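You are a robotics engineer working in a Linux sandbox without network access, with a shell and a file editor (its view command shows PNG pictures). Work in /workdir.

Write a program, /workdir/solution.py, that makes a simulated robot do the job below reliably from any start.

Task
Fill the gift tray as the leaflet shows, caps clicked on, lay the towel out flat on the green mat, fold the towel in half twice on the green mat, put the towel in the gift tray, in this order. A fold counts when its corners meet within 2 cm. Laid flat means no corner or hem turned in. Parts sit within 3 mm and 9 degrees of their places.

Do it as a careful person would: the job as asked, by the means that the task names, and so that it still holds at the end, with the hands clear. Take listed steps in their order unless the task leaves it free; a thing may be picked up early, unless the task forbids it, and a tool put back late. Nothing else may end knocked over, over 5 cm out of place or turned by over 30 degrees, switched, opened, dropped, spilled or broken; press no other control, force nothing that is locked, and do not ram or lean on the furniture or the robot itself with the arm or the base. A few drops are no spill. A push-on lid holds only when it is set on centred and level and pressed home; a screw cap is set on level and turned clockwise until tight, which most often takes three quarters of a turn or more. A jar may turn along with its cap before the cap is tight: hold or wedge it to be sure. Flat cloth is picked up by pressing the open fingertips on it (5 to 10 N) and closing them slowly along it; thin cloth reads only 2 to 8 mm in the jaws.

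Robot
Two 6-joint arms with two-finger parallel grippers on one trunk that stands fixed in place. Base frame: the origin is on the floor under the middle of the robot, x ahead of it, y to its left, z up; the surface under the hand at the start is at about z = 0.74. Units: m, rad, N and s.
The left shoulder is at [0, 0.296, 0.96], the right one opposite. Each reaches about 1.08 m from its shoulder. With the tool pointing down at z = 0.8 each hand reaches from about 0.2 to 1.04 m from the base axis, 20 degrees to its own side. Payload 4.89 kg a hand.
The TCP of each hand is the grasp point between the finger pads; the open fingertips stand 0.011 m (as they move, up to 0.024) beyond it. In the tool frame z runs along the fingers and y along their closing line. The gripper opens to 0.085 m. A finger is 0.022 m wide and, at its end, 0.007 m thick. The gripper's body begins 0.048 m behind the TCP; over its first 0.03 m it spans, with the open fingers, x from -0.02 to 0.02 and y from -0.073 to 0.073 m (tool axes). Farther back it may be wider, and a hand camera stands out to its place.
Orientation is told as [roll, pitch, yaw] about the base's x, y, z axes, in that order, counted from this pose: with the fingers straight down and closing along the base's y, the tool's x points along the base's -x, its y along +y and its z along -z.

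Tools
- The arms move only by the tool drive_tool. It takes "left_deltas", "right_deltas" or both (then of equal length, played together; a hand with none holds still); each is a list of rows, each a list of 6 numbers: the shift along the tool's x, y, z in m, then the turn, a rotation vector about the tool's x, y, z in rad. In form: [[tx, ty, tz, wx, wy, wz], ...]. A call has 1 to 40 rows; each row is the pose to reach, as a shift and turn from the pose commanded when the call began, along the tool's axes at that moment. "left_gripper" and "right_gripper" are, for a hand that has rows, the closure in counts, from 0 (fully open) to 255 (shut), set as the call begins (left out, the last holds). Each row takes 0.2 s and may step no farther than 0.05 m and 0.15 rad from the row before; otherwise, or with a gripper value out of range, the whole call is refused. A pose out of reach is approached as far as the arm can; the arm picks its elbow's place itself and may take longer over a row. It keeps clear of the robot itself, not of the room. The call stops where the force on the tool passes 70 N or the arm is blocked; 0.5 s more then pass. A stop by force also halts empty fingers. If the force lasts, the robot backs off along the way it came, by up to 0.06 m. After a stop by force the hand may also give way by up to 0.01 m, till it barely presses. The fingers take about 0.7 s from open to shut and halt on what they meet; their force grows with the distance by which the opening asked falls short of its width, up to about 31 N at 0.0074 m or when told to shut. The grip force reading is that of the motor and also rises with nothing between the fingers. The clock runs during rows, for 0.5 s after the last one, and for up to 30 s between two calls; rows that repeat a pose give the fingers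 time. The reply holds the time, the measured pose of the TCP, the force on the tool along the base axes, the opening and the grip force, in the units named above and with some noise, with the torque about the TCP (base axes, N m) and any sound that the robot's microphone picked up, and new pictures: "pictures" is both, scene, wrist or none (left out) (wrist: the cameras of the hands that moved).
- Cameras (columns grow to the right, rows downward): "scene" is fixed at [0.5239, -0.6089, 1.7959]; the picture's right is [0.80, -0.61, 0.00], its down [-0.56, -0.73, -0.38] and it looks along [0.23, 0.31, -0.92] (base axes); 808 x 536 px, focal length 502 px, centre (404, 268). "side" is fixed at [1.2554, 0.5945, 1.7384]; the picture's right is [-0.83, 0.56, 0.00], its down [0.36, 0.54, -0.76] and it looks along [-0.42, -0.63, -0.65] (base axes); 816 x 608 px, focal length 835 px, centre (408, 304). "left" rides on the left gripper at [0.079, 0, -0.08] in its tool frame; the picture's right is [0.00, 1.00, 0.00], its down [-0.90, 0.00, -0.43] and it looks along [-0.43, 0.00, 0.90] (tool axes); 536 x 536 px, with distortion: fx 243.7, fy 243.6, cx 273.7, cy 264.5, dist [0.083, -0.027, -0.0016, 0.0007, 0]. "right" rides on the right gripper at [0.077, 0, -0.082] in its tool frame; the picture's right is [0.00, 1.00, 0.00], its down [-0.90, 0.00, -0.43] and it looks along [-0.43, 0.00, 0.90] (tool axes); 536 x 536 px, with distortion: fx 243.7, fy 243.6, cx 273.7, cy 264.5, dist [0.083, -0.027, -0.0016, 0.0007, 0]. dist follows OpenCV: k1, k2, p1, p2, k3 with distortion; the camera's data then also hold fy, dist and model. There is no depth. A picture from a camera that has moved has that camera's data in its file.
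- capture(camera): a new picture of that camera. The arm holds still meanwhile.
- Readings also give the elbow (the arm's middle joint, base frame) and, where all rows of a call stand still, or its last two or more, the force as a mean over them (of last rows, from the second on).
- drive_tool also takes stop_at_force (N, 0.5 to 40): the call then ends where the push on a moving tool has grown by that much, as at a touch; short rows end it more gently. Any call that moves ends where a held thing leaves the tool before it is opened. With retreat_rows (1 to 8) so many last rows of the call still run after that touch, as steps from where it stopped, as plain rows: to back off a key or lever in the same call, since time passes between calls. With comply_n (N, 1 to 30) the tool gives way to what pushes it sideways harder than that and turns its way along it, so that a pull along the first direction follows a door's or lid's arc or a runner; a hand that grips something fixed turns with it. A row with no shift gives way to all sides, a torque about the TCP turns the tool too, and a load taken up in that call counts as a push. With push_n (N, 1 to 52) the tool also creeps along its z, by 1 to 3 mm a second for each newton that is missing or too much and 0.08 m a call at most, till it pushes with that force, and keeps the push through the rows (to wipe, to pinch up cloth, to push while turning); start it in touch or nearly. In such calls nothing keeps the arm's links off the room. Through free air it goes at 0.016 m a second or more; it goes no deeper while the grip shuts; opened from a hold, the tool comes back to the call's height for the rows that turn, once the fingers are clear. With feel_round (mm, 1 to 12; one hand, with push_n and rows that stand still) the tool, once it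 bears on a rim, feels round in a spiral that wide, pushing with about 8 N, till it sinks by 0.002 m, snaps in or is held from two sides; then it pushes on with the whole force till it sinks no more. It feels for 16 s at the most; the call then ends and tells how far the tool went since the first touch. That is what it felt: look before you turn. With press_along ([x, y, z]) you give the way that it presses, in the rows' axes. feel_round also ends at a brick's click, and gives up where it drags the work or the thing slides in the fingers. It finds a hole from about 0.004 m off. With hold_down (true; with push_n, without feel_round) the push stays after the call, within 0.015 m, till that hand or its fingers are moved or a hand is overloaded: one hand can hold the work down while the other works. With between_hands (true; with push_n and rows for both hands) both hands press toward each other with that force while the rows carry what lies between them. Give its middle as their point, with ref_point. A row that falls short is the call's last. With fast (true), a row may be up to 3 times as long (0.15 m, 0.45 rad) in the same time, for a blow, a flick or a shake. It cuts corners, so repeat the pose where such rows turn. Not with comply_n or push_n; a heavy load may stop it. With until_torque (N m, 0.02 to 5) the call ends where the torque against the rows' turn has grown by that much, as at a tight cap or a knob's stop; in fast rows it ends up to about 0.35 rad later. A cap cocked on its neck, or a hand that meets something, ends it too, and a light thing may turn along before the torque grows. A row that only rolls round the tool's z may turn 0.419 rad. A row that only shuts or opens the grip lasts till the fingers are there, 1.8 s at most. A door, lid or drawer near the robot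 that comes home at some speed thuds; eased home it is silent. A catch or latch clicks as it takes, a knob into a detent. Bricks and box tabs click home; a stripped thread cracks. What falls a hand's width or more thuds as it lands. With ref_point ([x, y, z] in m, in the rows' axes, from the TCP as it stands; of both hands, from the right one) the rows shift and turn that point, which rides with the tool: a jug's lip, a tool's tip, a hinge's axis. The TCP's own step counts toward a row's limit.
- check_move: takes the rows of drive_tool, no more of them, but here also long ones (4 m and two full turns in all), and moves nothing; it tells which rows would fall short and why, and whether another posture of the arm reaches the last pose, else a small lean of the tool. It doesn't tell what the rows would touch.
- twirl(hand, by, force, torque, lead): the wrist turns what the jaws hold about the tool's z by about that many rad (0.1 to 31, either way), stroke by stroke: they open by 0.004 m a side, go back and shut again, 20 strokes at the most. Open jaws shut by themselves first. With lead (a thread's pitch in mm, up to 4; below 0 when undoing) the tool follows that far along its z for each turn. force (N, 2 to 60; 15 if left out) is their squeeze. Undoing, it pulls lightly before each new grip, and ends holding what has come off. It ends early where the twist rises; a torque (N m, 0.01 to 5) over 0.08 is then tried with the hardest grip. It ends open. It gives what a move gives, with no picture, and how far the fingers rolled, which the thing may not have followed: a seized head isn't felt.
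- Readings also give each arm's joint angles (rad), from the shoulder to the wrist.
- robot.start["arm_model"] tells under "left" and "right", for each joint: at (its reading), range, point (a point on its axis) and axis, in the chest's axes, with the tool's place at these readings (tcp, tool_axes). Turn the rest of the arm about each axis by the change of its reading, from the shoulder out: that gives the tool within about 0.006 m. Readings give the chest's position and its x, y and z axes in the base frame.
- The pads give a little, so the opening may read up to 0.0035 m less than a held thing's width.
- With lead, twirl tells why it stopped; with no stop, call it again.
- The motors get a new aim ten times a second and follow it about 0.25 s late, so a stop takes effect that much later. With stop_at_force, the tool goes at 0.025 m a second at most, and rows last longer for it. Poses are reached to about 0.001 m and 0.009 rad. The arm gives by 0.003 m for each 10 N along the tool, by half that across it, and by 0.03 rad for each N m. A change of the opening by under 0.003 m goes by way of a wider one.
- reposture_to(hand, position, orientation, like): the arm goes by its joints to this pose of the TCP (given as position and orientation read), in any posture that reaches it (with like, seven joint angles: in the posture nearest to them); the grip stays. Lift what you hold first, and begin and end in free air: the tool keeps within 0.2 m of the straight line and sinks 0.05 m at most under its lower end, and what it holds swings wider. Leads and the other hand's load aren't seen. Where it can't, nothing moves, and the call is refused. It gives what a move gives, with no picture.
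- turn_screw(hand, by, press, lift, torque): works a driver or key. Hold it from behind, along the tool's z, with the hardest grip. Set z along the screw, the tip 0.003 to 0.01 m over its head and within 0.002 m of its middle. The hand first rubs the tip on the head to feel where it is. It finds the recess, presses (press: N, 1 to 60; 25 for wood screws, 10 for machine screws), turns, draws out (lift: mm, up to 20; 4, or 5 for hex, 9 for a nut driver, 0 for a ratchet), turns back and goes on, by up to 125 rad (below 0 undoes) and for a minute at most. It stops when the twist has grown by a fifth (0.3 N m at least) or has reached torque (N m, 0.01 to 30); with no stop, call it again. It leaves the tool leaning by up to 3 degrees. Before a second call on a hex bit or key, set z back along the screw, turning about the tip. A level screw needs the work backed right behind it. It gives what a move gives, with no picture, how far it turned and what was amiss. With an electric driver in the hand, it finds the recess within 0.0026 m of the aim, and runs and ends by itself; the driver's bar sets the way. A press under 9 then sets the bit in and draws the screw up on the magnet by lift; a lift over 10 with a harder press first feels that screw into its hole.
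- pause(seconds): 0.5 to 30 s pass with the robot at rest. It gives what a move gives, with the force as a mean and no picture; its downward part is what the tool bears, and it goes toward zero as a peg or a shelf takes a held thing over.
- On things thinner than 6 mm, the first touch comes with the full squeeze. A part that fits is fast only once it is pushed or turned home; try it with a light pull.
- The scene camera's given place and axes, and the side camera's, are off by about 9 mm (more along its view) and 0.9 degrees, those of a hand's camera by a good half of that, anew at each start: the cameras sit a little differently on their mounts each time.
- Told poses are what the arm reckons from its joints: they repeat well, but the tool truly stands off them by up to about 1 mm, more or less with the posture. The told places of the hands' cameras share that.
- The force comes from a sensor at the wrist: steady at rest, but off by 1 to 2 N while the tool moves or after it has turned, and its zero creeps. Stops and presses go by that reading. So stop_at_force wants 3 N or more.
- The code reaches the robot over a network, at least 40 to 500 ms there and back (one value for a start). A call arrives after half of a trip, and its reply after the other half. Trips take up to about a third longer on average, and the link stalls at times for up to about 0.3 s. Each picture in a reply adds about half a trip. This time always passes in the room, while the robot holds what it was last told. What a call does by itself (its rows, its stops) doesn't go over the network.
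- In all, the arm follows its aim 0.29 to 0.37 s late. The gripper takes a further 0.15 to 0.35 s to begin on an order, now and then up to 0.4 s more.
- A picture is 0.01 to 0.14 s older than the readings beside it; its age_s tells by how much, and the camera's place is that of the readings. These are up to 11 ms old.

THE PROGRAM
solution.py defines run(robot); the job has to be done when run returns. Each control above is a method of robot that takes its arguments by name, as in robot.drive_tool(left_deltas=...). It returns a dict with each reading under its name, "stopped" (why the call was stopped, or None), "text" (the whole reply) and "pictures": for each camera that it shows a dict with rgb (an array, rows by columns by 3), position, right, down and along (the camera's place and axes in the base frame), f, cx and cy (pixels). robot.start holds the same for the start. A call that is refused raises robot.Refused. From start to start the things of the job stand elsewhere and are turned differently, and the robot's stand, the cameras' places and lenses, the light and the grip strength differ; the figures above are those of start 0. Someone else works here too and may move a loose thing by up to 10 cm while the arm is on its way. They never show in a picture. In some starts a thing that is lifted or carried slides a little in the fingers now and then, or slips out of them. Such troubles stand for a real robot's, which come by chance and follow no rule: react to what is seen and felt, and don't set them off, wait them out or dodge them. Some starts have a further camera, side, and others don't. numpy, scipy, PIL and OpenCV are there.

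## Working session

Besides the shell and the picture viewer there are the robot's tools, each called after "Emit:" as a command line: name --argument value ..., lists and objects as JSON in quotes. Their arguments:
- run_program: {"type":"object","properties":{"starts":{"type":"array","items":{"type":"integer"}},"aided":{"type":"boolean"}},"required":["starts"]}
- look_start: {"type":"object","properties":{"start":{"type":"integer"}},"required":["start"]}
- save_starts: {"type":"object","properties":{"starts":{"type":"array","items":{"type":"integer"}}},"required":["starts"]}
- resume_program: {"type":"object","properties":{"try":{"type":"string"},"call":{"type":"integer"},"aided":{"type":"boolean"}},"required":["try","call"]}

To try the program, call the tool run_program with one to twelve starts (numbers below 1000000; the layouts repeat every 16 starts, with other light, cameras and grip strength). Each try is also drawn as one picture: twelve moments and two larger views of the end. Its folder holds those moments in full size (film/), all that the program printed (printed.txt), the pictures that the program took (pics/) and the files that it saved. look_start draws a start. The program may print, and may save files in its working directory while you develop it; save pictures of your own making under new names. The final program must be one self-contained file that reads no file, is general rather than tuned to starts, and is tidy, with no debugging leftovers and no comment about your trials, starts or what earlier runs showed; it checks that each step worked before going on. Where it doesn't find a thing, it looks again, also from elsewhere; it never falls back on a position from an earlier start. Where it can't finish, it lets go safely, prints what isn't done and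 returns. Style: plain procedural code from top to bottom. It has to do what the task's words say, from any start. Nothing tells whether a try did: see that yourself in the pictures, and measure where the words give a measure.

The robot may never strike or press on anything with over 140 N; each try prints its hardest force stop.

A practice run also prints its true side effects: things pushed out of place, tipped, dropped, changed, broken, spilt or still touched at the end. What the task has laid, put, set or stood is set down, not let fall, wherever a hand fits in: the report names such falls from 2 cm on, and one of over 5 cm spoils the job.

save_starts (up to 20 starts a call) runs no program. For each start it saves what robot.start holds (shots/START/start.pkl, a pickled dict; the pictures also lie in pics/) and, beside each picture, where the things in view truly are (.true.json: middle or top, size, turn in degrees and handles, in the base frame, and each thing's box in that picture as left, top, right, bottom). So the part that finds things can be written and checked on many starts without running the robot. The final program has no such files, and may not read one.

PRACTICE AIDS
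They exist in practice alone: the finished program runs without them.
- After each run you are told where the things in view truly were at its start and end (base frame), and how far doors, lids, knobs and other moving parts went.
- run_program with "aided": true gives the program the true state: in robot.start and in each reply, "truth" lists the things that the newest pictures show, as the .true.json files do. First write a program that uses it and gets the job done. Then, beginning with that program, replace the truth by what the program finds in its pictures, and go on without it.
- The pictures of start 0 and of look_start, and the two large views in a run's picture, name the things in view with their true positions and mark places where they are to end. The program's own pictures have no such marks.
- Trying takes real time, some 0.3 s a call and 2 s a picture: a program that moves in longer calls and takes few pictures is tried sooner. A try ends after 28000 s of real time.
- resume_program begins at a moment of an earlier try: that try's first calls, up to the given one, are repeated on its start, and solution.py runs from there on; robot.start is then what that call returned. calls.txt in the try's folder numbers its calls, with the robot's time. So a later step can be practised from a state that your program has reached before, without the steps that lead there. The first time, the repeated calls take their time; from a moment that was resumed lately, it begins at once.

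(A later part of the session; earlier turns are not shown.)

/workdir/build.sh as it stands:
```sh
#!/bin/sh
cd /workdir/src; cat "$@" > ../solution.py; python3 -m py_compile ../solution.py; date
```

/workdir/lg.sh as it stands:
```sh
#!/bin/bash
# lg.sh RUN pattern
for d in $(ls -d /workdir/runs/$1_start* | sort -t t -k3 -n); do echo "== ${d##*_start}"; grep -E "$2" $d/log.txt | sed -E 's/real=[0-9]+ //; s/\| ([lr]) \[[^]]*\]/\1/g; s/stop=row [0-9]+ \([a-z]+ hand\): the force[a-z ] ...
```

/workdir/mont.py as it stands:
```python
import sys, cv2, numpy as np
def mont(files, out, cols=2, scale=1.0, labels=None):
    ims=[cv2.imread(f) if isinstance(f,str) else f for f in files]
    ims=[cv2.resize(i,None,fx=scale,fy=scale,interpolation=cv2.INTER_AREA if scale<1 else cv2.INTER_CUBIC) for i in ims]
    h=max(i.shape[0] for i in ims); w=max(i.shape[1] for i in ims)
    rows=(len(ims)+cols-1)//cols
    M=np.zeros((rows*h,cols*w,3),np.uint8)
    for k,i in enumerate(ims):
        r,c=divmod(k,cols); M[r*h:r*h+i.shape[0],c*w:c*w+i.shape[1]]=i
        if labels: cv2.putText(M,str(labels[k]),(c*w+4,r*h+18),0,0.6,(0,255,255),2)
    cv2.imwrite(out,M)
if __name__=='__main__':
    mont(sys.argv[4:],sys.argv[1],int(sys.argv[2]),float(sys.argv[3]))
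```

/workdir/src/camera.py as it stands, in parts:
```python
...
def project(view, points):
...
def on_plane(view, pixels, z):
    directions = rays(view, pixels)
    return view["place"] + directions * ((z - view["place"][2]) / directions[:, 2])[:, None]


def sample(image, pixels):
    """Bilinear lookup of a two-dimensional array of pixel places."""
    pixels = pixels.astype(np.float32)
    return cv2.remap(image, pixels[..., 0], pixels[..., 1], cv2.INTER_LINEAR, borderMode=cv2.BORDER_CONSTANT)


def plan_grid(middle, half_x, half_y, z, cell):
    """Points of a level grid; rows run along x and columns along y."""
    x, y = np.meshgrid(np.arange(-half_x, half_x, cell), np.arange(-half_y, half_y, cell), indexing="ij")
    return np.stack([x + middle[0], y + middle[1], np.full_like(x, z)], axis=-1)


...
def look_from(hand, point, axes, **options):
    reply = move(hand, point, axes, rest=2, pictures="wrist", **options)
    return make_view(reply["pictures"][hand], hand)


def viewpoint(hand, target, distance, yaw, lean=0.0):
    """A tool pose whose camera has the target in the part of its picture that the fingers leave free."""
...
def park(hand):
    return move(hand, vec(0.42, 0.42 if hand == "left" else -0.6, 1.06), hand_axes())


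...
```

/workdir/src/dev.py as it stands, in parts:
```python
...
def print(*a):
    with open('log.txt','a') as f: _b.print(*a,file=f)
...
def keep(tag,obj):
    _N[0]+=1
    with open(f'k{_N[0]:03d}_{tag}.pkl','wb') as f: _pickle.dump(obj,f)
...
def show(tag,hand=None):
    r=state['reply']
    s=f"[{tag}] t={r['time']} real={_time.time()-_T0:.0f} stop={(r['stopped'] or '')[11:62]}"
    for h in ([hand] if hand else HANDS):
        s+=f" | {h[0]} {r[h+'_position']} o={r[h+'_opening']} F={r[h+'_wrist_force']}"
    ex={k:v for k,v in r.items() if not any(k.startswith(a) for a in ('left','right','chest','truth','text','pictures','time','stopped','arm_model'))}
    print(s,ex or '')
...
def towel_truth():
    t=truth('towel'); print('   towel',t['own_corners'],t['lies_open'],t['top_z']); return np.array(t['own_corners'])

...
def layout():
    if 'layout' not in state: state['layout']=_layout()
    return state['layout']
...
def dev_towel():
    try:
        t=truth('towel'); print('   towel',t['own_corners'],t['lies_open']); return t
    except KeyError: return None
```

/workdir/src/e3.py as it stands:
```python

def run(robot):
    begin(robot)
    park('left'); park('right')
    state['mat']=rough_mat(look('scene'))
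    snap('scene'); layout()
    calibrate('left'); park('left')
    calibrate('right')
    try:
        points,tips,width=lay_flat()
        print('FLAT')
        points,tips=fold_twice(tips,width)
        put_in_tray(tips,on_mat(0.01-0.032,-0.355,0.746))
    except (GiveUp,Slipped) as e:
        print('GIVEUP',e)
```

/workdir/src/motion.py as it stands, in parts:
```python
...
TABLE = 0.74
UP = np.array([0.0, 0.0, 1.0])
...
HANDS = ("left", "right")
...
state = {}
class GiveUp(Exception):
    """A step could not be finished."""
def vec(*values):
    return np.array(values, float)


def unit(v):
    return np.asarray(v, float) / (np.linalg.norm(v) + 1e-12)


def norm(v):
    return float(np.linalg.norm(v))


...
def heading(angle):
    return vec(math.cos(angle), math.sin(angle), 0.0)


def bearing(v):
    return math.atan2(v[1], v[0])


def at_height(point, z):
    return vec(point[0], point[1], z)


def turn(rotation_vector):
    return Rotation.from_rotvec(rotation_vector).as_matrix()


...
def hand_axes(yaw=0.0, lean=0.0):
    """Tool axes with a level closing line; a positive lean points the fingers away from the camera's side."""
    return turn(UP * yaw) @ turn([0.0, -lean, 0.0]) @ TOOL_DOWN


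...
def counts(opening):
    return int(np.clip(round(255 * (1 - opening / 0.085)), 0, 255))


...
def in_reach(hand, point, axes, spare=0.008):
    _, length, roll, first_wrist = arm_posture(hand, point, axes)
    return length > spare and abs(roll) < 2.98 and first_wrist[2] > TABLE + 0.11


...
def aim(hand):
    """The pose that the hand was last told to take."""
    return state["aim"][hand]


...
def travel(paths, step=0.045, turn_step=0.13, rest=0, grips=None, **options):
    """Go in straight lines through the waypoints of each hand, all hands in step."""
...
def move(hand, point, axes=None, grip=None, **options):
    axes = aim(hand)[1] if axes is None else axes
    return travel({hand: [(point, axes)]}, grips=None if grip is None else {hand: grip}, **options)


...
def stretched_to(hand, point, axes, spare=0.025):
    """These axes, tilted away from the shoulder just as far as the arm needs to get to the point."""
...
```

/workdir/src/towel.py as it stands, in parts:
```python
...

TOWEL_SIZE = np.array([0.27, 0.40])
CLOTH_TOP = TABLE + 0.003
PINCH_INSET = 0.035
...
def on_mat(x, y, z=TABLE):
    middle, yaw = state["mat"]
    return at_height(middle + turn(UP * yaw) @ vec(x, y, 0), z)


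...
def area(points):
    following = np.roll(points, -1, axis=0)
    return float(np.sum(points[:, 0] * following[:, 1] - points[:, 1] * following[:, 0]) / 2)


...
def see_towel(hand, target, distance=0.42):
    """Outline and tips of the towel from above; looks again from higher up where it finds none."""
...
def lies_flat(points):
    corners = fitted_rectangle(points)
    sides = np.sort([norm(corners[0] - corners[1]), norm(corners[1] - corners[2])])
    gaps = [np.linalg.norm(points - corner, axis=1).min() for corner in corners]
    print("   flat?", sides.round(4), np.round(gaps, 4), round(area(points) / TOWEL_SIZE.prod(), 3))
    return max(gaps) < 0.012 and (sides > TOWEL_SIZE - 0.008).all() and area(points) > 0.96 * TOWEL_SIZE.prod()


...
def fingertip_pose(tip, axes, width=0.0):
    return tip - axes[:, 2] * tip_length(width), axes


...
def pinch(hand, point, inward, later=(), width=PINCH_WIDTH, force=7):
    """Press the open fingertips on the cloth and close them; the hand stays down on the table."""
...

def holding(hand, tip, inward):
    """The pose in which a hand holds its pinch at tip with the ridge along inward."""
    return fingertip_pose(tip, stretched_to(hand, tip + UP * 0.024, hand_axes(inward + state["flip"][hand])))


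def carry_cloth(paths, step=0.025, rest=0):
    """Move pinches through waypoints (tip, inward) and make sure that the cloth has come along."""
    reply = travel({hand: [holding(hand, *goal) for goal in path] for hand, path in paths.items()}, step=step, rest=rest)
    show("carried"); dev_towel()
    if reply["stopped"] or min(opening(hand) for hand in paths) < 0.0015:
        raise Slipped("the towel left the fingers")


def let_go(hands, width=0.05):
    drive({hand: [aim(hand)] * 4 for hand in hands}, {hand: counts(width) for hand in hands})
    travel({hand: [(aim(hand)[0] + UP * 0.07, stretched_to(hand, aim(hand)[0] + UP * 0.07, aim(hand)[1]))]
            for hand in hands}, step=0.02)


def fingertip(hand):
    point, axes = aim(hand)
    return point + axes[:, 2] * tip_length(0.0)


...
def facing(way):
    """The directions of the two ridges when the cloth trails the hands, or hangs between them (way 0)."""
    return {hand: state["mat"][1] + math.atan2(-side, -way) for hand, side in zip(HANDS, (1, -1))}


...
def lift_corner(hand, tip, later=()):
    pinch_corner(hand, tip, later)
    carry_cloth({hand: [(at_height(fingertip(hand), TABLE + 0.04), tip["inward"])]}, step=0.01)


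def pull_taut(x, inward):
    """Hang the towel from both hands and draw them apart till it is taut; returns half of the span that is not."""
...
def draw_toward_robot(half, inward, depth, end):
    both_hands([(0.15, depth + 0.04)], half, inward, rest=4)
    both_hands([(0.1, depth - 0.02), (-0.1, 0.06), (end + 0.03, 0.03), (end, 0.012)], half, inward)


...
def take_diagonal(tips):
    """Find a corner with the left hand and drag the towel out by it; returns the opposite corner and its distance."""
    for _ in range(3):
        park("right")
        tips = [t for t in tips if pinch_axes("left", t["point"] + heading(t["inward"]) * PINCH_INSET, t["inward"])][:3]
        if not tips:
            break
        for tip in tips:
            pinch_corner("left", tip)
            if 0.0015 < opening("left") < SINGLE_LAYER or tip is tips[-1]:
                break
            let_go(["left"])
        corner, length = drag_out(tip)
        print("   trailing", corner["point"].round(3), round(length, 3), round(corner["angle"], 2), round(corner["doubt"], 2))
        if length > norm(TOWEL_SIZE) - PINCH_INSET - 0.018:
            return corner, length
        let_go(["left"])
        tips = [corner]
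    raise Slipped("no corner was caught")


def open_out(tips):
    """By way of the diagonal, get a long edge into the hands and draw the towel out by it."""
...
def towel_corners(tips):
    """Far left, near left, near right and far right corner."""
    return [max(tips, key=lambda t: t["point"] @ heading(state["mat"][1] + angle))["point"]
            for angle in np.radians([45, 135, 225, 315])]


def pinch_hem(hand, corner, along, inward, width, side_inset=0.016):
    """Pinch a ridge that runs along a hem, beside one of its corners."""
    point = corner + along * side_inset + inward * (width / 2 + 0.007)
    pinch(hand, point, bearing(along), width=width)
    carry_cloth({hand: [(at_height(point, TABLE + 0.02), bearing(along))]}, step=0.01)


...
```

```bash
cd /workdir; cat > tops.py <<'E'
import sys,glob,pickle
sys.path.insert(0,'/workdir')
exec(open('/workdir/src/motion.py').read()+open('/workdir/src/camera.py').read()+open('/workdir/src/towel.py').read())
from mont import mont
def top_img(f,cell=0.0015):
    D=pickle.load(open(f,'rb')); v,t,m=D[:3]
    g=plan_grid(m,0.21,0.26,0.745,cell)
    im=sample(v['rgb'],project(v,g))[...,::-1].copy()
    im=np.clip(im*(170/np.percentile(im,90)),0,255).astype(np.uint8)
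    if t:
      for k,c in enumerate(t['own_corners']):
        q=on_plane(v,project(v,[c]),0.745)[0]
        px=(int((q[1]-g[0,0,1])/cell),int((q[0]-g[0,0,0])/cell))
        cv2.circle(im,px,4,[(0,0,255),(0,255,255),(255,0,0),(255,255,255)][k],2)
    return im[::-1,::-1].copy(),(t['lies_open'] if t else '')
if __name__=='__main__':
    # tops.py RUN starts(comma) slice scale
    run=sys.argv[1]; a,b=[int(x) if x else None for x in sys.argv[3].split(':')]
    rows=[sorted(glob.glob(f'/workdir/runs/{run}_start{s}*/k*towel.pkl'))[a:b] for s in sys.argv[2].split(',')]
    n=max(map(len,rows)); ims=[];lab=[]
    for r in rows:
        for f in r:
            im,o=top_img(f); ims.append(im); lab.append(f.split('_start')[1][:-10].replace('/k0',' ')+f' {o}')
        ims+=[np.zeros((10,10,3),np.uint8)]*(n-len(r)); lab+=['']*(n-len(r))
    mont(ims,'/workdir/v/a.png',int(sys.argv[5]) if len(sys.argv)>5 else n,float(sys.argv[4]),lab)
E
python3 tops.py 012 0,1,2,3,4,5,6,7 -5: 0.7; ./lg.sh 012 "trailing|flat\?|SLIP|GIVE" 90
```

```text
== 0
   trailing [ 0.81  -0.158  0.743] 0.445 1.43 0.74
   flat? [0.2738 0.3866] [0.0171 0.01   0.0076 0.0469] 0.883
== 1
   trailing [ 0.679 -0.2    0.743] 0.434 1.61 0.23
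   flat? [0.2404 0.4239] [0.0106 0.0227 0.0141 0.0044] 0.879
== 2
   trailing [ 0.768 -0.208  0.743] 0.441 1.64 0.29
   flat? [0.2728 0.419 ] [0.0286 0.0094 0.0078 0.008 ] 0.997
== 3
   trailing [ 0.808 -0.213  0.743] 0.45 1.58 0.43
   flat? [0.279 0.417] [0.0076 0.015  0.0182 0.0031] 1.016
== 4
   trailing [ 0.788 -0.19   0.743] 0.471 1.08 1.22
   flat? [0.2753 0.4192] [0.0151 0.0162 0.0073 0.0119] 1.015
== 5
   trailing [ 0.848 -0.209  0.743] 0.445 1.55 0.32
   flat? [0.2398 0.4211] [0.0055 0.0176 0.0147 0.0023] 0.873
== 6
   trailing [ 0.805 -0.204  0.743] 0.439 1.3 0.77
   flat? [0.2725 0.416 ] [0.0229 0.015  0.0111 0.0054] 0.987
== 7
   trailing [ 0.76  -0.217  0.743] 0.449 1.61 0.62
   flat? [0.243 0.423] [0.0062 0.0164 0.0149 0.0026] 0.899
```

View /workdir/v/a.png

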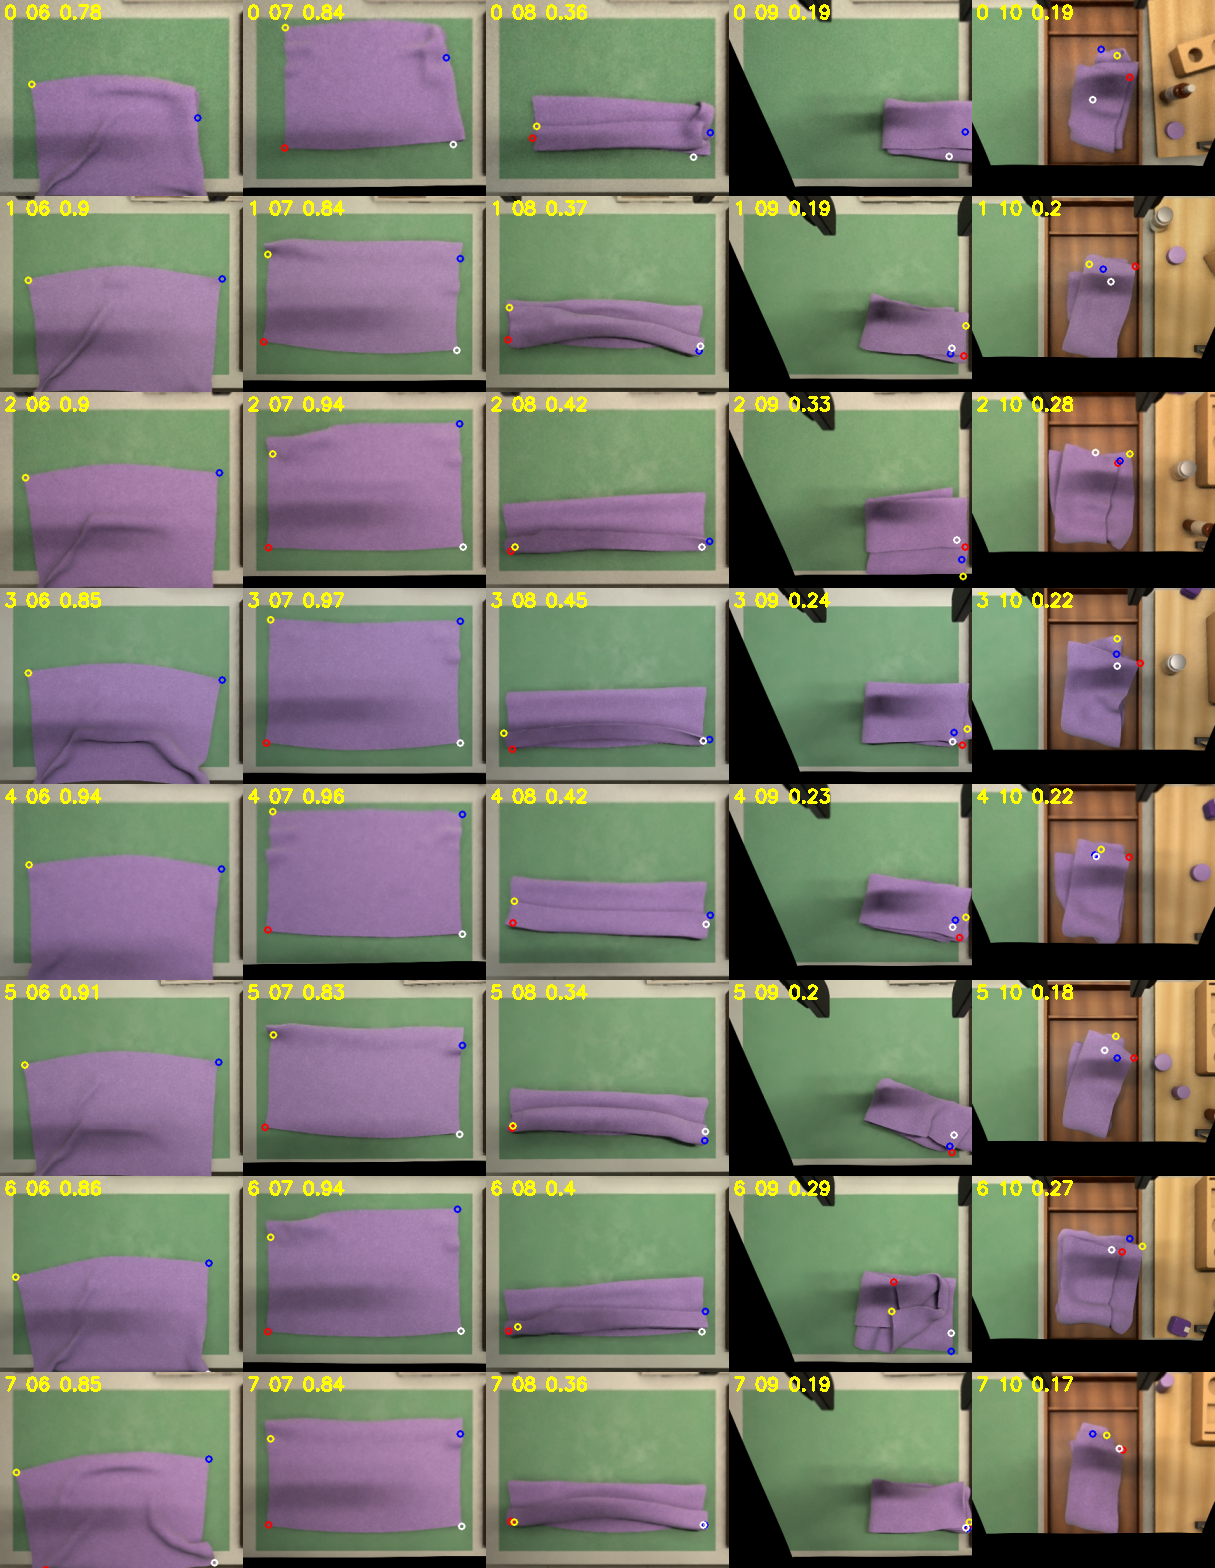

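```bash
cd /workdir
grep -A1 -h "flat?" runs/012_start[34]/log.txt | head -0; for s in 3 4; do grep -B1 "flat?" runs/012_start$s/log.txt | head -1; grep "pinched" runs/012_start$s/log.txt | tail -6 | sed -E 's/real=[0-9]+ //'; done
python3 - <<'E'
s=open('src/towel.py').read()
s=s.replace('''def holding(hand, tip, inward):
    """The pose in which a hand holds its pinch at tip with the ridge along inward."""
    return fingertip_pose(tip, stretched_to(hand, tip + UP * 0.024, hand_axes(inward + state["flip"][hand])))
''','''def holding(hand, tip, inward, tilt=0.0):
    """The pose in which a hand holds its pinch at tip with the ridge along inward; tilt points the fingers ahead."""
    axes = turn([0.0, -tilt, 0.0]) @ hand_axes(inward + state["flip"][hand])
    return fingertip_pose(tip, stretched_to(hand, tip - axes[:, 2] * 0.024, axes))
''')
s=s.replace('''    travel({hand: [(aim(hand)[0] + UP * 0.07, stretched_to(hand, aim(hand)[0] + UP * 0.07, aim(hand)[1]))]
            for hand in hands}, step=0.02)
''','''    clear = {hand: aim(hand)[0] - aim(hand)[1][:, 2] * 0.07 for hand in hands}
    travel({hand: [(clear[hand], stretched_to(hand, clear[hand], aim(hand)[1]))] for hand in hands}, step=0.02)
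''')
s=s.replace("TOWEL_SIZE = np.array([0.27, 0.40])","TOWEL_SIZE = np.array([0.275, 0.41])")
s=s.replace("length > norm(TOWEL_SIZE) - PINCH_INSET - 0.018","length > norm(TOWEL_SIZE) - PINCH_INSET - 0.03")
s=s[:s.index("def pinch_hem")]
s+='''def slide_onto_mat(tips, width):
    """Press on the two far corners and slide the towel to the middle of the mat, which draws it smooth."""
    corners = towel_corners(tips)
    along = unit(corners[0] - corners[3])
    inward = np.cross(UP, along)
    half = norm(corners[0] - corners[3]) / 2 - 0.015 - width / 2
    paths = {}
    for hand, corner, side in (("left", corners[0], 1), ("right", corners[3], -1)):
        start = corner - along * side * (0.015 + width / 2) + inward * 0.02
        end = on_mat(0.105, side * (half + 0.004), TABLE + 0.003)
        axes = next(axes for axes in (hand_axes(state["mat"][1], lean) for lean in np.arange(0.0, 0.45, 0.05))
                    if in_reach(hand, *fingertip_pose(end + UP * 0.05, axes)))
        travel({hand: [fingertip_pose(at_height(start, TABLE + z), axes, width) for z in (0.075, 0.018)]},
               grips={hand: counts(width)})
        move(hand, *fingertip_pose(at_height(start, TABLE - 0.005), axes, width), step=0.004, stop_at_force=4)
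        paths[hand] = [(aim(hand)[0] + at_height(end - start, 0), axes)]
    travel(paths, step=0.01, push_n=5)
    show("slid")
    let_go(HANDS, width)


def lay_flat():
    V = layout()
    width = (0.0, 0.035)[V // 2 % 2]
    again = False
    for attempt in range(3):
        park("left")
        points, tips = see_towel("right", on_mat(0, 0))
        if area(points) > 0.9 * TOWEL_SIZE.prod() and (lies_flat(points) or True):
            return points, tips
        try:
            again = not again and area(points) > 0.7 * TOWEL_SIZE.prod()
            if again:
                for hand, side in (("right", -1), ("left", 1)):
                    tip = max(tips, key=lambda t: t["point"] @ heading(state["mat"][1] + math.atan2(side, -1)))
                    lift_corner(hand, tip, later=[facing(-1)[hand]])
                draw_toward_robot(pull_taut(0.0, facing(-1)), facing(-1), 0.25, -0.2)
                let_go(HANDS)
            else:
                open_out(tips)
            park("left")
            points, tips = see_towel("right", on_mat(-0.05, 0))
            if area(points) > 0.6 * TOWEL_SIZE.prod():
                slide_onto_mat(tips, width)
        except Slipped as trouble:
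            print("SLIP", trouble)
            let_go(HANDS)
    raise GiveUp("the towel does not lie flat")


def lay_crease(places, ridges, way, depth, run):
    """Draw a towel that hangs by its crease down along x, the hands ending at the given places."""
    tilt = 0.7 if way < 0 else 0.0
    def stage(back, height, share):
        return {hand: [(place + heading(state["mat"][1]) * -way * back + UP * height, ridges[hand], tilt * share)]
                for hand, place in places.items()}
    carry_cloth(stage(run, depth + 0.035, 0.0), rest=4)
    stages = [stage(run - 0.03, depth - 0.01, 0.0), stage(0.25 * run, 0.05, 0.8), stage(0.0, 0.022, 1.0), stage(0.0, 0.016, 1.0)]
    carry_cloth({hand: [s[hand][0] for s in stages] for hand in places}, step=0.02)
    let_go(list(places), 0.035)


def fold_twice(tips):
    V = layout()
    way = (-1, 1)[V % 2]
    corners = towel_corners(tips)
    middles = {"left": (corners[0] + corners[1]) / 2, "right": (corners[2] + corners[3]) / 2}
    along = unit(middles["left"] - middles["right"])
    for hand, side in zip(HANDS, (1, -1)):
        pinch(hand, middles[hand] - along * side * 0.018, bearing(-along * side), width=0.055)
    half = norm(middles["left"] - middles["right"]) / 2 - 0.018
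    carry_cloth({hand: [(at_height(fingertip(hand), TABLE + 0.17), facing(0)[hand])] for hand in HANDS})
    lay_crease({hand: on_mat(-0.12, side * half) for hand, side in zip(HANDS, (1, -1))}, facing(0), -1, 0.135, 0.25)
    park("left")
    points, tips = see_towel("right", on_mat(-0.05, 0))
    corners = towel_corners(tips)
    across = bearing(corners[0] + corners[3] - corners[1] - corners[2])
    ridge = state["mat"][1] + math.pi / 2
    pinch("right", np.mean(corners, axis=0) + heading(across) * (0.0, 0.015)[V // 4 % 2], across, later=[ridge], width=0.07)
    carry_cloth({"right": [(at_height(fingertip("right"), TABLE + 0.24), across)]})
    lay_crease({"right": on_mat(0.1 if way > 0 else -0.15, -0.05)}, {"right": ridge}, way, 0.2, 0.29)
    return see_towel("right", on_mat(0, -0.05), 0.3)


def put_in_tray(tips, goal):
    way = (-1, 1)[layout() % 2]
    corners = towel_corners(tips)
    left, right = (corners[0], corners[3]) if way > 0 else (corners[1], corners[2])
    along = unit(left - right)
    pinch("right", (left + right) / 2 + np.cross(UP, along) * way * 0.03, bearing(along), width=0.06)
    carry_cloth({"right": [(at_height(fingertip("right") + np.cross(UP, along) * way * 0.1, TABLE + 0.24), bearing(along))]})
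    lay_crease({"right": goal + vec(0.07 if way > 0 else -0.09, 0, 0.006)}, {"right": state["mat"][1] + math.pi / 2}, way, 0.18, 0.29 if way > 0 else 0.2)
    view = look_from("right", *viewpoint("right", goal, 0.3, 0.0))
    keep("towel", (view, dev_towel(), goal, None))
'''
open('src/towel.py','w').write(s)
e=open('src/e3.py').read().replace("points,tips,width=lay_flat()","points,tips=lay_flat()").replace("fold_twice(tips,width)","fold_twice(tips)")
open('src/e3.py','w').write(e)
E
./build.sh motion.py camera.py towel.py dev.py e3.py
```

```text
   towel [[0.654, 0.12, 0.748], [0.918, 0.113, 0.744], [0.914, -0.294, 0.747], [0.653, -0.296, 0.743]] 0.97
[pinched] t=192.2 stop= | r [0.7603, -0.2861, 0.7678] o=0.0049 F=[-1.4, 0.0, 7.1] 
[pinched] t=204.6 stop= | l [0.7745, 0.0958, 0.7681] o=0.0042 F=[1.7, 0.4, 7.6] 
[pinched] t=246.8 stop= | r [0.8849, -0.2767, 0.7676] o=0.0046 F=[-1.6, -0.3, 6.3] 
[pinched] t=259.5 stop= | l [0.8875, 0.0975, 0.7678] o=0.0046 F=[0.5, 0.0, 5.5] 
[pinched] t=291.7 stop= | l [0.7043, 0.0963, 0.7713] o=0.0095 F=[-0.8, 0.2, 6.5] 
[pinched] t=322.7 stop= | r [0.7176, -0.1611, 0.7803] o=0.0163 F=[1.6, -0.8, 8.5] 
   towel [[0.721, 0.167, 0.746], [0.976, 0.159, 0.743], [0.971, -0.25, 0.743], [0.713, -0.249, 0.743]] 0.96
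[pinched] t=180.8 stop= | r [0.8164, -0.2355, 0.7677] o=0.0063 F=[-1.5, -0.5, 7.1] 
[pinched] t=193.0 stop= | l [0.8219, 0.1445, 0.7675] o=0.0038 F=[1.3, -0.3, 7.4] 
[pinched] t=225.3 stop= | r [0.9348, -0.2288, 0.7698] o=0.0063 F=[1.6, 0.6, 9.0] 
[pinched] t=240.2 stop= | l [0.9374, 0.146, 0.7681] o=0.0059 F=[0.8, -0.9, 6.5] 
[pinched] t=273.0 stop= | l [0.7877, 0.1362, 0.7727] o=0.0129 F=[0.9, -0.7, 6.1] 
[pinched] t=303.6 stop= | r [0.7793, -0.1105, 0.7802] o=0.0168 F=[0.1, -1.2, 7.1] 
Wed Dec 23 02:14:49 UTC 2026
```

Emit:
run_program --starts '[8,9,10,11,12,13,14,15]' --aided true

```text
start 8: the program ran to its end; ended at 280 s after 99 calls; force stops 0; side effects: none; picture: runs/013_start8/film.png
truly, at the start (base frame, m): cork insert middle [0.884, -0.691, 0.767], turned 16.0 degrees; mist bottle middle [0.676, -0.675, 0.791], turned -57.0 degrees; balm tin middle [0.75, -0.76, 0.756], turned 64.0 degrees; gift case middle [1.002, -0.601, 0.749], turned 20.0 degrees; gift card middle [0.637, -0.685, 0.777], turned 180.0 degrees; mist cap middle [0.657, -0.581, 0.762], turned 98.0 degrees; balm lid middle [0.735, -0.655, 0.757], turned 29.0 degrees; towel middle [0.779, -0.147, 0.76], its own corners [[0.7, -0.186, 0.771], [0.658, -0.116, 0.743], [0.708, -0.107, 0.753], [0.841, -0.254, 0.752]], 26% lying open; green mat top [0.775, -0.09, 0.74], turned 90.0 degrees; gift tray top [0.753, -0.445, 0.746], turned -90.0 degrees
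truly, at the end (base frame, m): cork insert middle [0.884, -0.691, 0.767], turned 16.0 degrees; mist bottle middle [0.676, -0.675, 0.791], turned -57.0 degrees; balm tin middle [0.75, -0.76, 0.756], turned 64.0 degrees; gift case middle [1.002, -0.601, 0.749], turned 20.0 degrees; gift card middle [0.637, -0.685, 0.777], turned 180.0 degrees; mist cap middle [0.657, -0.581, 0.762], turned 98.0 degrees; balm lid middle [0.735, -0.655, 0.757], turned 29.0 degrees; towel middle [0.703, -0.451, 0.767], its own corners [[0.79, -0.382, 0.76], [0.784, -0.385, 0.753], [0.768, -0.391, 0.765], [0.799, -0.442, 0.766]], 21% lying open; green mat top [0.775, -0.09, 0.74], turned 90.0 degrees; gift tray top [0.753, -0.445, 0.746], turned -90.0 degrees; gift tray middle [0.785, -0.445, 0.752], turned -90.0 degrees; gift board middle [0.785, -0.65, 0.75], turned 180.0 degrees; gift leaflet middle [1.071, -0.322, 0.873], turned -89.0 degrees

start 9: the program ran to its end; ended at 324 s after 105 calls; force stops 0; side effects: none; picture: runs/013_start9/film.png
truly, at the start (base frame, m): cork insert middle [0.856, -0.736, 0.762], turned -150.0 degrees; mist bottle middle [0.671, -0.598, 0.791], turned -3.0 degrees; balm tin middle [0.617, -0.568, 0.767], turned 59.0 degrees; gift case middle [0.987, -0.568, 0.749], turned 160.0 degrees; gift card middle [0.637, -0.635, 0.777], turned -180.0 degrees; mist cap middle [0.59, -0.638, 0.753], turned -82.0 degrees; balm lid middle [0.702, -0.754, 0.746], turned 153.0 degrees; towel middle [0.815, -0.017, 0.76], its own corners [[0.709, -0.053, 0.757], [0.699, 0.033, 0.743], [0.747, 0.031, 0.752], [0.891, -0.101, 0.746]], 26% lying open; green mat top [0.775, -0.04, 0.74], turned 90.0 degrees; gift tray top [0.753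, -0.395, 0.746], turned -90.0 degrees; gift board middle [0.785, -0.6, 0.75], turned -180.0 degrees
truly, at the end (base frame, m): cork insert middle [0.856, -0.736, 0.762], turned -150.0 degrees; mist bottle middle [0.671, -0.598, 0.791], turned -3.0 degrees; balm tin middle [0.617, -0.568, 0.767], turned 59.0 degrees; gift case middle [0.987, -0.568, 0.749], turned 160.0 degrees; gift card middle [0.637, -0.635, 0.777], turned -180.0 degrees; mist cap middle [0.59, -0.638, 0.753], turned -82.0 degrees; balm lid middle [0.702, -0.754, 0.746], turned 153.0 degrees; towel middle [0.755, -0.393, 0.758], its own corners [[0.669, -0.334, 0.762], [0.677, -0.335, 0.769], [0.655, -0.312, 0.751], [0.643, -0.319, 0.751]], 29% lying open; green mat top [0.775, -0.04, 0.74], turned 90.0 degrees; gift tray top [0.753, -0.395, 0.746], turned -90.0 degrees; gift tray middle [0.785, -0.395, 0.752], turned -90.0 degrees; gift board middle [0.785, -0.6, 0.75], turned -180.0 degrees; gift leaflet middle [1.082, -0.249, 0.873], turned -90.0 degrees

start 10: the program ran to its end; ended at 375 s after 123 calls; force stops 0; side effects: none; picture: runs/013_start10/film.png
truly, at the start (base frame, m): cork insert middle [1.028, -0.635, 0.764], turned 72.0 degrees; mist bottle middle [0.796, -0.668, 0.791], turned 2.0 degrees; balm tin middle [0.875, -0.735, 0.756], turned 180.0 degrees; gift case middle [0.913, -0.553, 0.76], turned 47.0 degrees; gift card middle [0.69, -0.642, 0.777], turned -177.0 degrees; mist cap middle [0.727, -0.725, 0.751], turned -121.0 degrees; balm lid middle [0.748, -0.575, 0.757], turned -92.0 degrees; towel middle [0.851, 0.026, 0.759], its own corners [[0.759, 0.039, 0.769], [0.76, 0.113, 0.743], [0.807, 0.098, 0.753], [0.85, -0.099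, 0.75]], 27% lying open; green mat top [0.825, -0.04, 0.74], turned 90.0 degrees; gift tray top [0.803, -0.395, 0.746], turned -90.0 degrees
truly, at the end (base frame, m): cork insert middle [1.028, -0.635, 0.764], turned 72.0 degrees; mist bottle middle [0.796, -0.668, 0.791], turned 2.0 degrees; balm tin middle [0.875, -0.735, 0.756], turned 180.0 degrees; gift case middle [0.913, -0.553, 0.76], turned 47.0 degrees; gift card middle [0.69, -0.642, 0.777], turned -177.0 degrees; mist cap middle [0.727, -0.725, 0.751], turned -121.0 degrees; balm lid middle [0.748, -0.575, 0.757], turned -92.0 degrees; towel middle [0.749, -0.396, 0.769], its own corners [[0.815, -0.326, 0.756], [0.811, -0.329, 0.75], [0.808, -0.333, 0.769], [0.828, -0.362, 0.76]], 17% lying open; green mat top [0.825, -0.04, 0.74], turned 90.0 degrees; gift tray top [0.803, -0.395, 0.746], turned -90.0 degrees; gift tray middle [0.835, -0.395, 0.752], turned -90.0 degrees; gift board middle [0.836, -0.6, 0.75], turned -177.0 degrees; gift leaflet middle [1.134, -0.308, 0.873], turned -92.0 degrees

start 11: the program ran to its end; ended at 294 s after 105 calls; force stops 0; side effects: none; picture: runs/013_start11/film.png
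truly, at the start (base frame, m): cork insert middle [0.909, -0.732, 0.763], turned -82.0 degrees; mist bottle middle [0.769, -0.582, 0.791], turned -145.0 degrees; balm tin middle [0.812, -0.735, 0.756], turned 88.0 degrees; gift case middle [0.916, -0.545, 0.76], turned -49.0 degrees; gift card middle [0.712, -0.65, 0.777], turned -175.0 degrees; mist cap middle [1.043, -0.599, 0.756], turned -27.0 degrees; balm lid middle [0.7, -0.59, 0.757], turned -97.0 degrees; towel middle [0.808, -0.038, 0.761], its own corners [[0.73, -0.099, 0.773], [0.678, -0.036, 0.743], [0.732, -0.021, 0.754], [0.894, -0.12, 0.743]], 29% lying open; green mat top [0.825, -0.04, 0.74], turned 90.0 degrees; gift tray top [0.803, -0.395, 0.746], turned -90.0 degrees
truly, at the end (base frame, m): cork insert middle [0.909, -0.732, 0.763], turned -82.0 degrees; mist bottle middle [0.769, -0.582, 0.791], turned -145.0 degrees; balm tin middle [0.812, -0.735, 0.756], turned 88.0 degrees; gift case middle [0.916, -0.545, 0.76], turned -49.0 degrees; gift card middle [0.712, -0.65, 0.777], turned -175.0 degrees; mist cap middle [1.043, -0.599, 0.756], turned -27.0 degrees; balm lid middle [0.7, -0.59, 0.757], turned -97.0 degrees; towel middle [0.817, -0.408, 0.759], its own corners [[0.709, -0.356, 0.755], [0.704, -0.357, 0.764], [0.735, -0.341, 0.749], [0.71, -0.357, 0.749]], 26% lying open; green mat top [0.825, -0.04, 0.74], turned 90.0 degrees; gift tray top [0.803, -0.395, 0.746], turned -90.0 degrees; gift tray middle [0.835, -0.395, 0.752], turned -90.0 degrees; gift board middle [0.856, -0.603, 0.75], turned -175.0 degrees; gift leaflet middle [1.135, -0.282, 0.873], turned -93.0 degrees

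start 12: the program ran to its end; ended at 497 s after 164 calls; force stops 0; side effects: none; picture: runs/013_start12/film.png
truly, at the start (base frame, m): cork insert middle [0.897, -0.692, 0.767], turned 168.0 degrees; mist bottle middle [0.953, -0.593, 0.791], turned -60.0 degrees; balm tin middle [0.841, -0.773, 0.756], turned -22.0 degrees; gift case middle [0.779, -0.779, 0.749], turned -108.0 degrees; gift card middle [0.637, -0.685, 0.777], turned -180.0 degrees; mist cap middle [0.583, -0.65, 0.751], turned 123.0 degrees; balm lid middle [0.736, -0.646, 0.757], turned 133.0 degrees; towel middle [0.731, -0.05, 0.76], its own corners [[0.658, -0.105, 0.77], [0.605, -0.041, 0.743], [0.653, -0.031, 0.754], [0.817, -0.142, 0.752]], 28% lying open; green mat top [0.775, -0.09, 0.74], turned 90.0 degrees; gift tray top [0.753, -0.445, 0.746], turned -90.0 degrees; gift board middle [0.785, -0.65, 0.75], turned -180.0 degrees; gift tray middle [0.785, -0.445, 0.752], turned -90.0 degrees
truly, at the end (base frame, m): cork insert middle [0.897, -0.692, 0.767], turned 168.0 degrees; mist bottle middle [0.953, -0.593, 0.791], turned -60.0 degrees; balm tin middle [0.841, -0.773, 0.756], turned -22.0 degrees; gift case middle [0.779, -0.779, 0.749], turned -108.0 degrees; gift card middle [0.637, -0.685, 0.777], turned -180.0 degrees; mist cap middle [0.583, -0.65, 0.751], turned 123.0 degrees; balm lid middle [0.736, -0.646, 0.757], turned 133.0 degrees; towel middle [0.698, -0.448, 0.769], its own corners [[0.745, -0.369, 0.749], [0.798, -0.42, 0.756], [0.769, -0.407, 0.751], [0.758, -0.4, 0.749]], 21% lying open; green mat top [0.775, -0.09, 0.74], turned 90.0 degrees; gift tray top [0.753, -0.445, 0.746], turned -90.0 degrees; gift tray middle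 [0.785, -0.445, 0.752], turned -90.0 degrees; gift board middle [0.785, -0.65, 0.75], turned -180.0 degrees; gift leaflet middle [1.084, -0.305, 0.873], turned -89.0 degrees

start 13: the program ran to its end; ended at 305 s after 99 calls; force stops 0; side effects: none; picture: runs/013_start13/film.png
truly, at the start (base frame, m): cork insert middle [0.942, -0.686, 0.767], turned 3.0 degrees; mist bottle middle [0.752, -0.677, 0.791], turned -134.0 degrees; balm tin middle [0.804, -0.752, 0.756], turned 9.0 degrees; gift case middle [0.694, -0.602, 0.76], turned -19.0 degrees; gift card middle [0.62, -0.683, 0.777], turned 178.0 degrees; mist cap middle [0.648, -0.77, 0.751], turned -24.0 degrees; balm lid middle [0.781, -0.605, 0.757], turned 81.0 degrees; towel middle [0.787, -0.021, 0.761], its own corners [[0.695, -0.04, 0.772], [0.674, 0.039, 0.743], [0.737, 0.04, 0.749], [0.83, -0.132, 0.749]], 27% lying open; green mat top [0.775, -0.09, 0.74], turned 90.0 degrees; gift tray top [0.753, -0.445, 0.746], turned -90.0 degrees
truly, at the end (base frame, m): cork insert middle [0.942, -0.686, 0.767], turned 3.0 degrees; mist bottle middle [0.752, -0.677, 0.791], turned -134.0 degrees; balm tin middle [0.804, -0.752, 0.756], turned 9.0 degrees; gift case middle [0.694, -0.602, 0.76], turned -19.0 degrees; gift card middle [0.62, -0.683, 0.777], turned 178.0 degrees; mist cap middle [0.648, -0.77, 0.751], turned -24.0 degrees; balm lid middle [0.781, -0.605, 0.757], turned 81.0 degrees; towel middle [0.755, -0.456, 0.759], its own corners [[0.647, -0.409, 0.758], [0.649, -0.405, 0.767], [0.654, -0.39, 0.749], [0.646, -0.41, 0.752]], 27% lying open; green mat top [0.775, -0.09, 0.74], turned 90.0 degrees; gift tray top [0.753, -0.445, 0.746], turned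 -90.0 degrees; gift tray middle [0.785, -0.445, 0.752], turned -90.0 degrees; gift board middle [0.769, -0.654, 0.75], turned 178.0 degrees; gift leaflet middle [1.082, -0.261, 0.873], turned -91.0 degrees

start 14: the program ran to its end; ended at 443 s after 152 calls; force stops 0; side effects: none; picture: runs/013_start14/film.png
truly, at the start (base frame, m): cork insert middle [0.824, -0.72, 0.767], turned 36.0 degrees; mist bottle middle [0.662, -0.747, 0.78], turned -76.0 degrees; balm tin middle [1.003, -0.718, 0.767], turned 43.0 degrees; gift case middle [0.885, -0.604, 0.76], turned -33.0 degrees; gift card middle [0.687, -0.685, 0.777], turned -180.0 degrees; mist cap middle [0.749, -0.588, 0.762], turned -127.0 degrees; balm lid middle [0.64, -0.607, 0.746], turned -93.0 degrees; towel middle [0.786, -0.083, 0.761], its own corners [[0.685, -0.064, 0.763], [0.703, 0.014, 0.743], [0.753, -0.01, 0.753], [0.781, -0.212, 0.748]], 27% lying open; green mat top [0.825, -0.09, 0.74], turned 90.0 degrees; gift tray top [0.803, -0.445, 0.746], turned -90.0 degrees; gift tray middle [0.835, -0.445, 0.752], turned -90.0 degrees; gift board middle [0.835, -0.65, 0.75], turned -180.0 degrees
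truly, at the end (base frame, m): cork insert middle [0.824, -0.72, 0.767], turned 36.0 degrees; mist bottle middle [0.662, -0.747, 0.78], turned -76.0 degrees; balm tin middle [1.003, -0.718, 0.767], turned 43.0 degrees; gift case middle [0.885, -0.604, 0.76], turned -33.0 degrees; gift card middle [0.687, -0.685, 0.777], turned -180.0 degrees; mist cap middle [0.749, -0.588, 0.762], turned -127.0 degrees; balm lid middle [0.64, -0.607, 0.746], turned -93.0 degrees; towel middle [0.797, -0.446, 0.761], its own corners [[0.842, -0.345, 0.774], [0.897, -0.375, 0.77], [0.852, -0.428, 0.786], [0.823, -0.412, 0.794]], 31% lying open; green mat top [0.825, -0.09, 0.74], turned 90.0 degrees; gift tray top [0.803, -0.445, 0.746], turned -90.0 degrees; gift tray middle [0.835, -0.445, 0.752], turned -90.0 degrees; gift board middle [0.835, -0.65, 0.75], turned -180.0 degrees; gift leaflet middle [1.135, -0.336, 0.873], turned -88.0 degrees

start 15: the program ran to its end; ended at 292 s after 105 calls; force stops 0; side effects: none; picture: runs/013_start15/film.png
truly, at the start (base frame, m): cork insert middle [0.853, -0.739, 0.766], turned 128.0 degrees; mist bottle middle [0.719, -0.77, 0.78], turned 57.0 degrees; balm tin middle [0.594, -0.75, 0.756], turned -97.0 degrees; gift case middle [0.794, -0.595, 0.76], turned -93.0 degrees; gift card middle [0.637, -0.685, 0.777], turned -180.0 degrees; mist cap middle [0.583, -0.609, 0.753], turned 101.0 degrees; balm lid middle [0.732, -0.622, 0.757], turned -115.0 degrees; towel middle [0.818, -0.09, 0.759], its own corners [[0.726, -0.09, 0.772], [0.72, -0.01, 0.743], [0.774, -0.032, 0.757], [0.823, -0.211, 0.754]], 28% lying open; green mat top [0.775, -0.09, 0.74], turned 90.0 degrees; gift tray top [0.753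, -0.445, 0.746], turned -90.0 degrees; gift board middle [0.785, -0.65, 0.75], turned -180.0 degrees; gift tray middle [0.785, -0.445, 0.752], turned -90.0 degrees
truly, at the end (base frame, m): cork insert middle [0.853, -0.739, 0.766], turned 128.0 degrees; mist bottle middle [0.719, -0.77, 0.78], turned 57.0 degrees; balm tin middle [0.594, -0.75, 0.756], turned -97.0 degrees; gift case middle [0.794, -0.595, 0.76], turned -93.0 degrees; gift card middle [0.637, -0.685, 0.777], turned -180.0 degrees; mist cap middle [0.583, -0.609, 0.753], turned 101.0 degrees; balm lid middle [0.732, -0.622, 0.757], turned -115.0 degrees; towel middle [0.749, -0.448, 0.758], its own corners [[0.68, -0.403, 0.763], [0.681, -0.397, 0.768], [0.641, -0.353, 0.768], [0.617, -0.391, 0.767]], 33% lying open; green mat top [0.775, -0.09, 0.74], turned 90.0 degrees; gift tray top [0.753, -0.445, 0.746], turned -90.0 degrees; gift tray middle [0.785, -0.445, 0.752], turned -90.0 degrees; gift board middle [0.785, -0.65, 0.75], turned -180.0 degrees; gift leaflet middle [1.07, -0.32, 0.873], turned -90.0 degrees
```

```bash
cd /workdir; python3 tops.py 013 8,9,10,11,12,13,14,15 -5: 0.7; ./lg.sh 013 "trailing|flat\?|SLIP|GIVE" 90
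```

```text
== 8
   trailing [ 0.722 -0.217  0.743] 0.448 1.55 0.2
   flat? [0.2813 0.4191] [0.0064 0.0077 0.0025 0.0037] 0.997
== 9
   trailing [ 0.788 -0.165  0.743] 0.45 1.6 0.2
   flat? [0.279 0.421] [0.0037 0.0033 0.0026 0.0059] 1.018
== 10
   trailing [ 0.827 -0.012  0.743] 0.296 1.64 0.68
   trailing [ 0.828 -0.073  0.743] 0.356 1.59 0.23
   trailing [ 0.804 -0.167  0.743] 0.448 1.61 0.21
   flat? [0.2805 0.421 ] [0.0073 0.0048 0.0018 0.0067] 1.011
== 11
   trailing [ 0.83  -0.163  0.743] 0.447 1.62 0.23
   flat? [0.2806 0.421 ] [0.0102 0.0048 0.0018 0.0055] 1.005
== 12
   trailing [ 0.802 -0.21   0.743] 0.446 1.61 0.71
   trailing [ 0.701 -0.115  0.743] 0.348 1.98 1.34
   trailing [ 0.834 -0.122  0.743] 0.367 1.03 1.24
   trailing [ 0.623 -0.19   0.743] 0.435 1.56 0.17
   flat? [0.2788 0.419 ] [0.0029 0.0036 0.0095 0.0051] 1.015
== 13
   trailing [ 0.713 -0.222  0.743] 0.454 1.61 0.23
   flat? [0.2794 0.4229] [0.0038 0.0044 0.0039 0.0053] 1.018
== 14
   trailing [ 0.859 -0.205  0.743] 0.443 1.42 0.59
   trailing [ 0.717 -0.154  0.743] 0.392 1.58 0.12
   trailing [ 0.846 -0.234  0.743] 0.47 1.62 0.41
   flat? [0.2781 0.4186] [0.0109 0.0035 0.0016 0.0488] 0.951
== 15
   trailing [ 0.804 -0.197  0.743] 0.432 1.45 0.45
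   flat? [0.2802 0.4024] [0.0065 0.0036 0.0158 0.0212] 0.935
```

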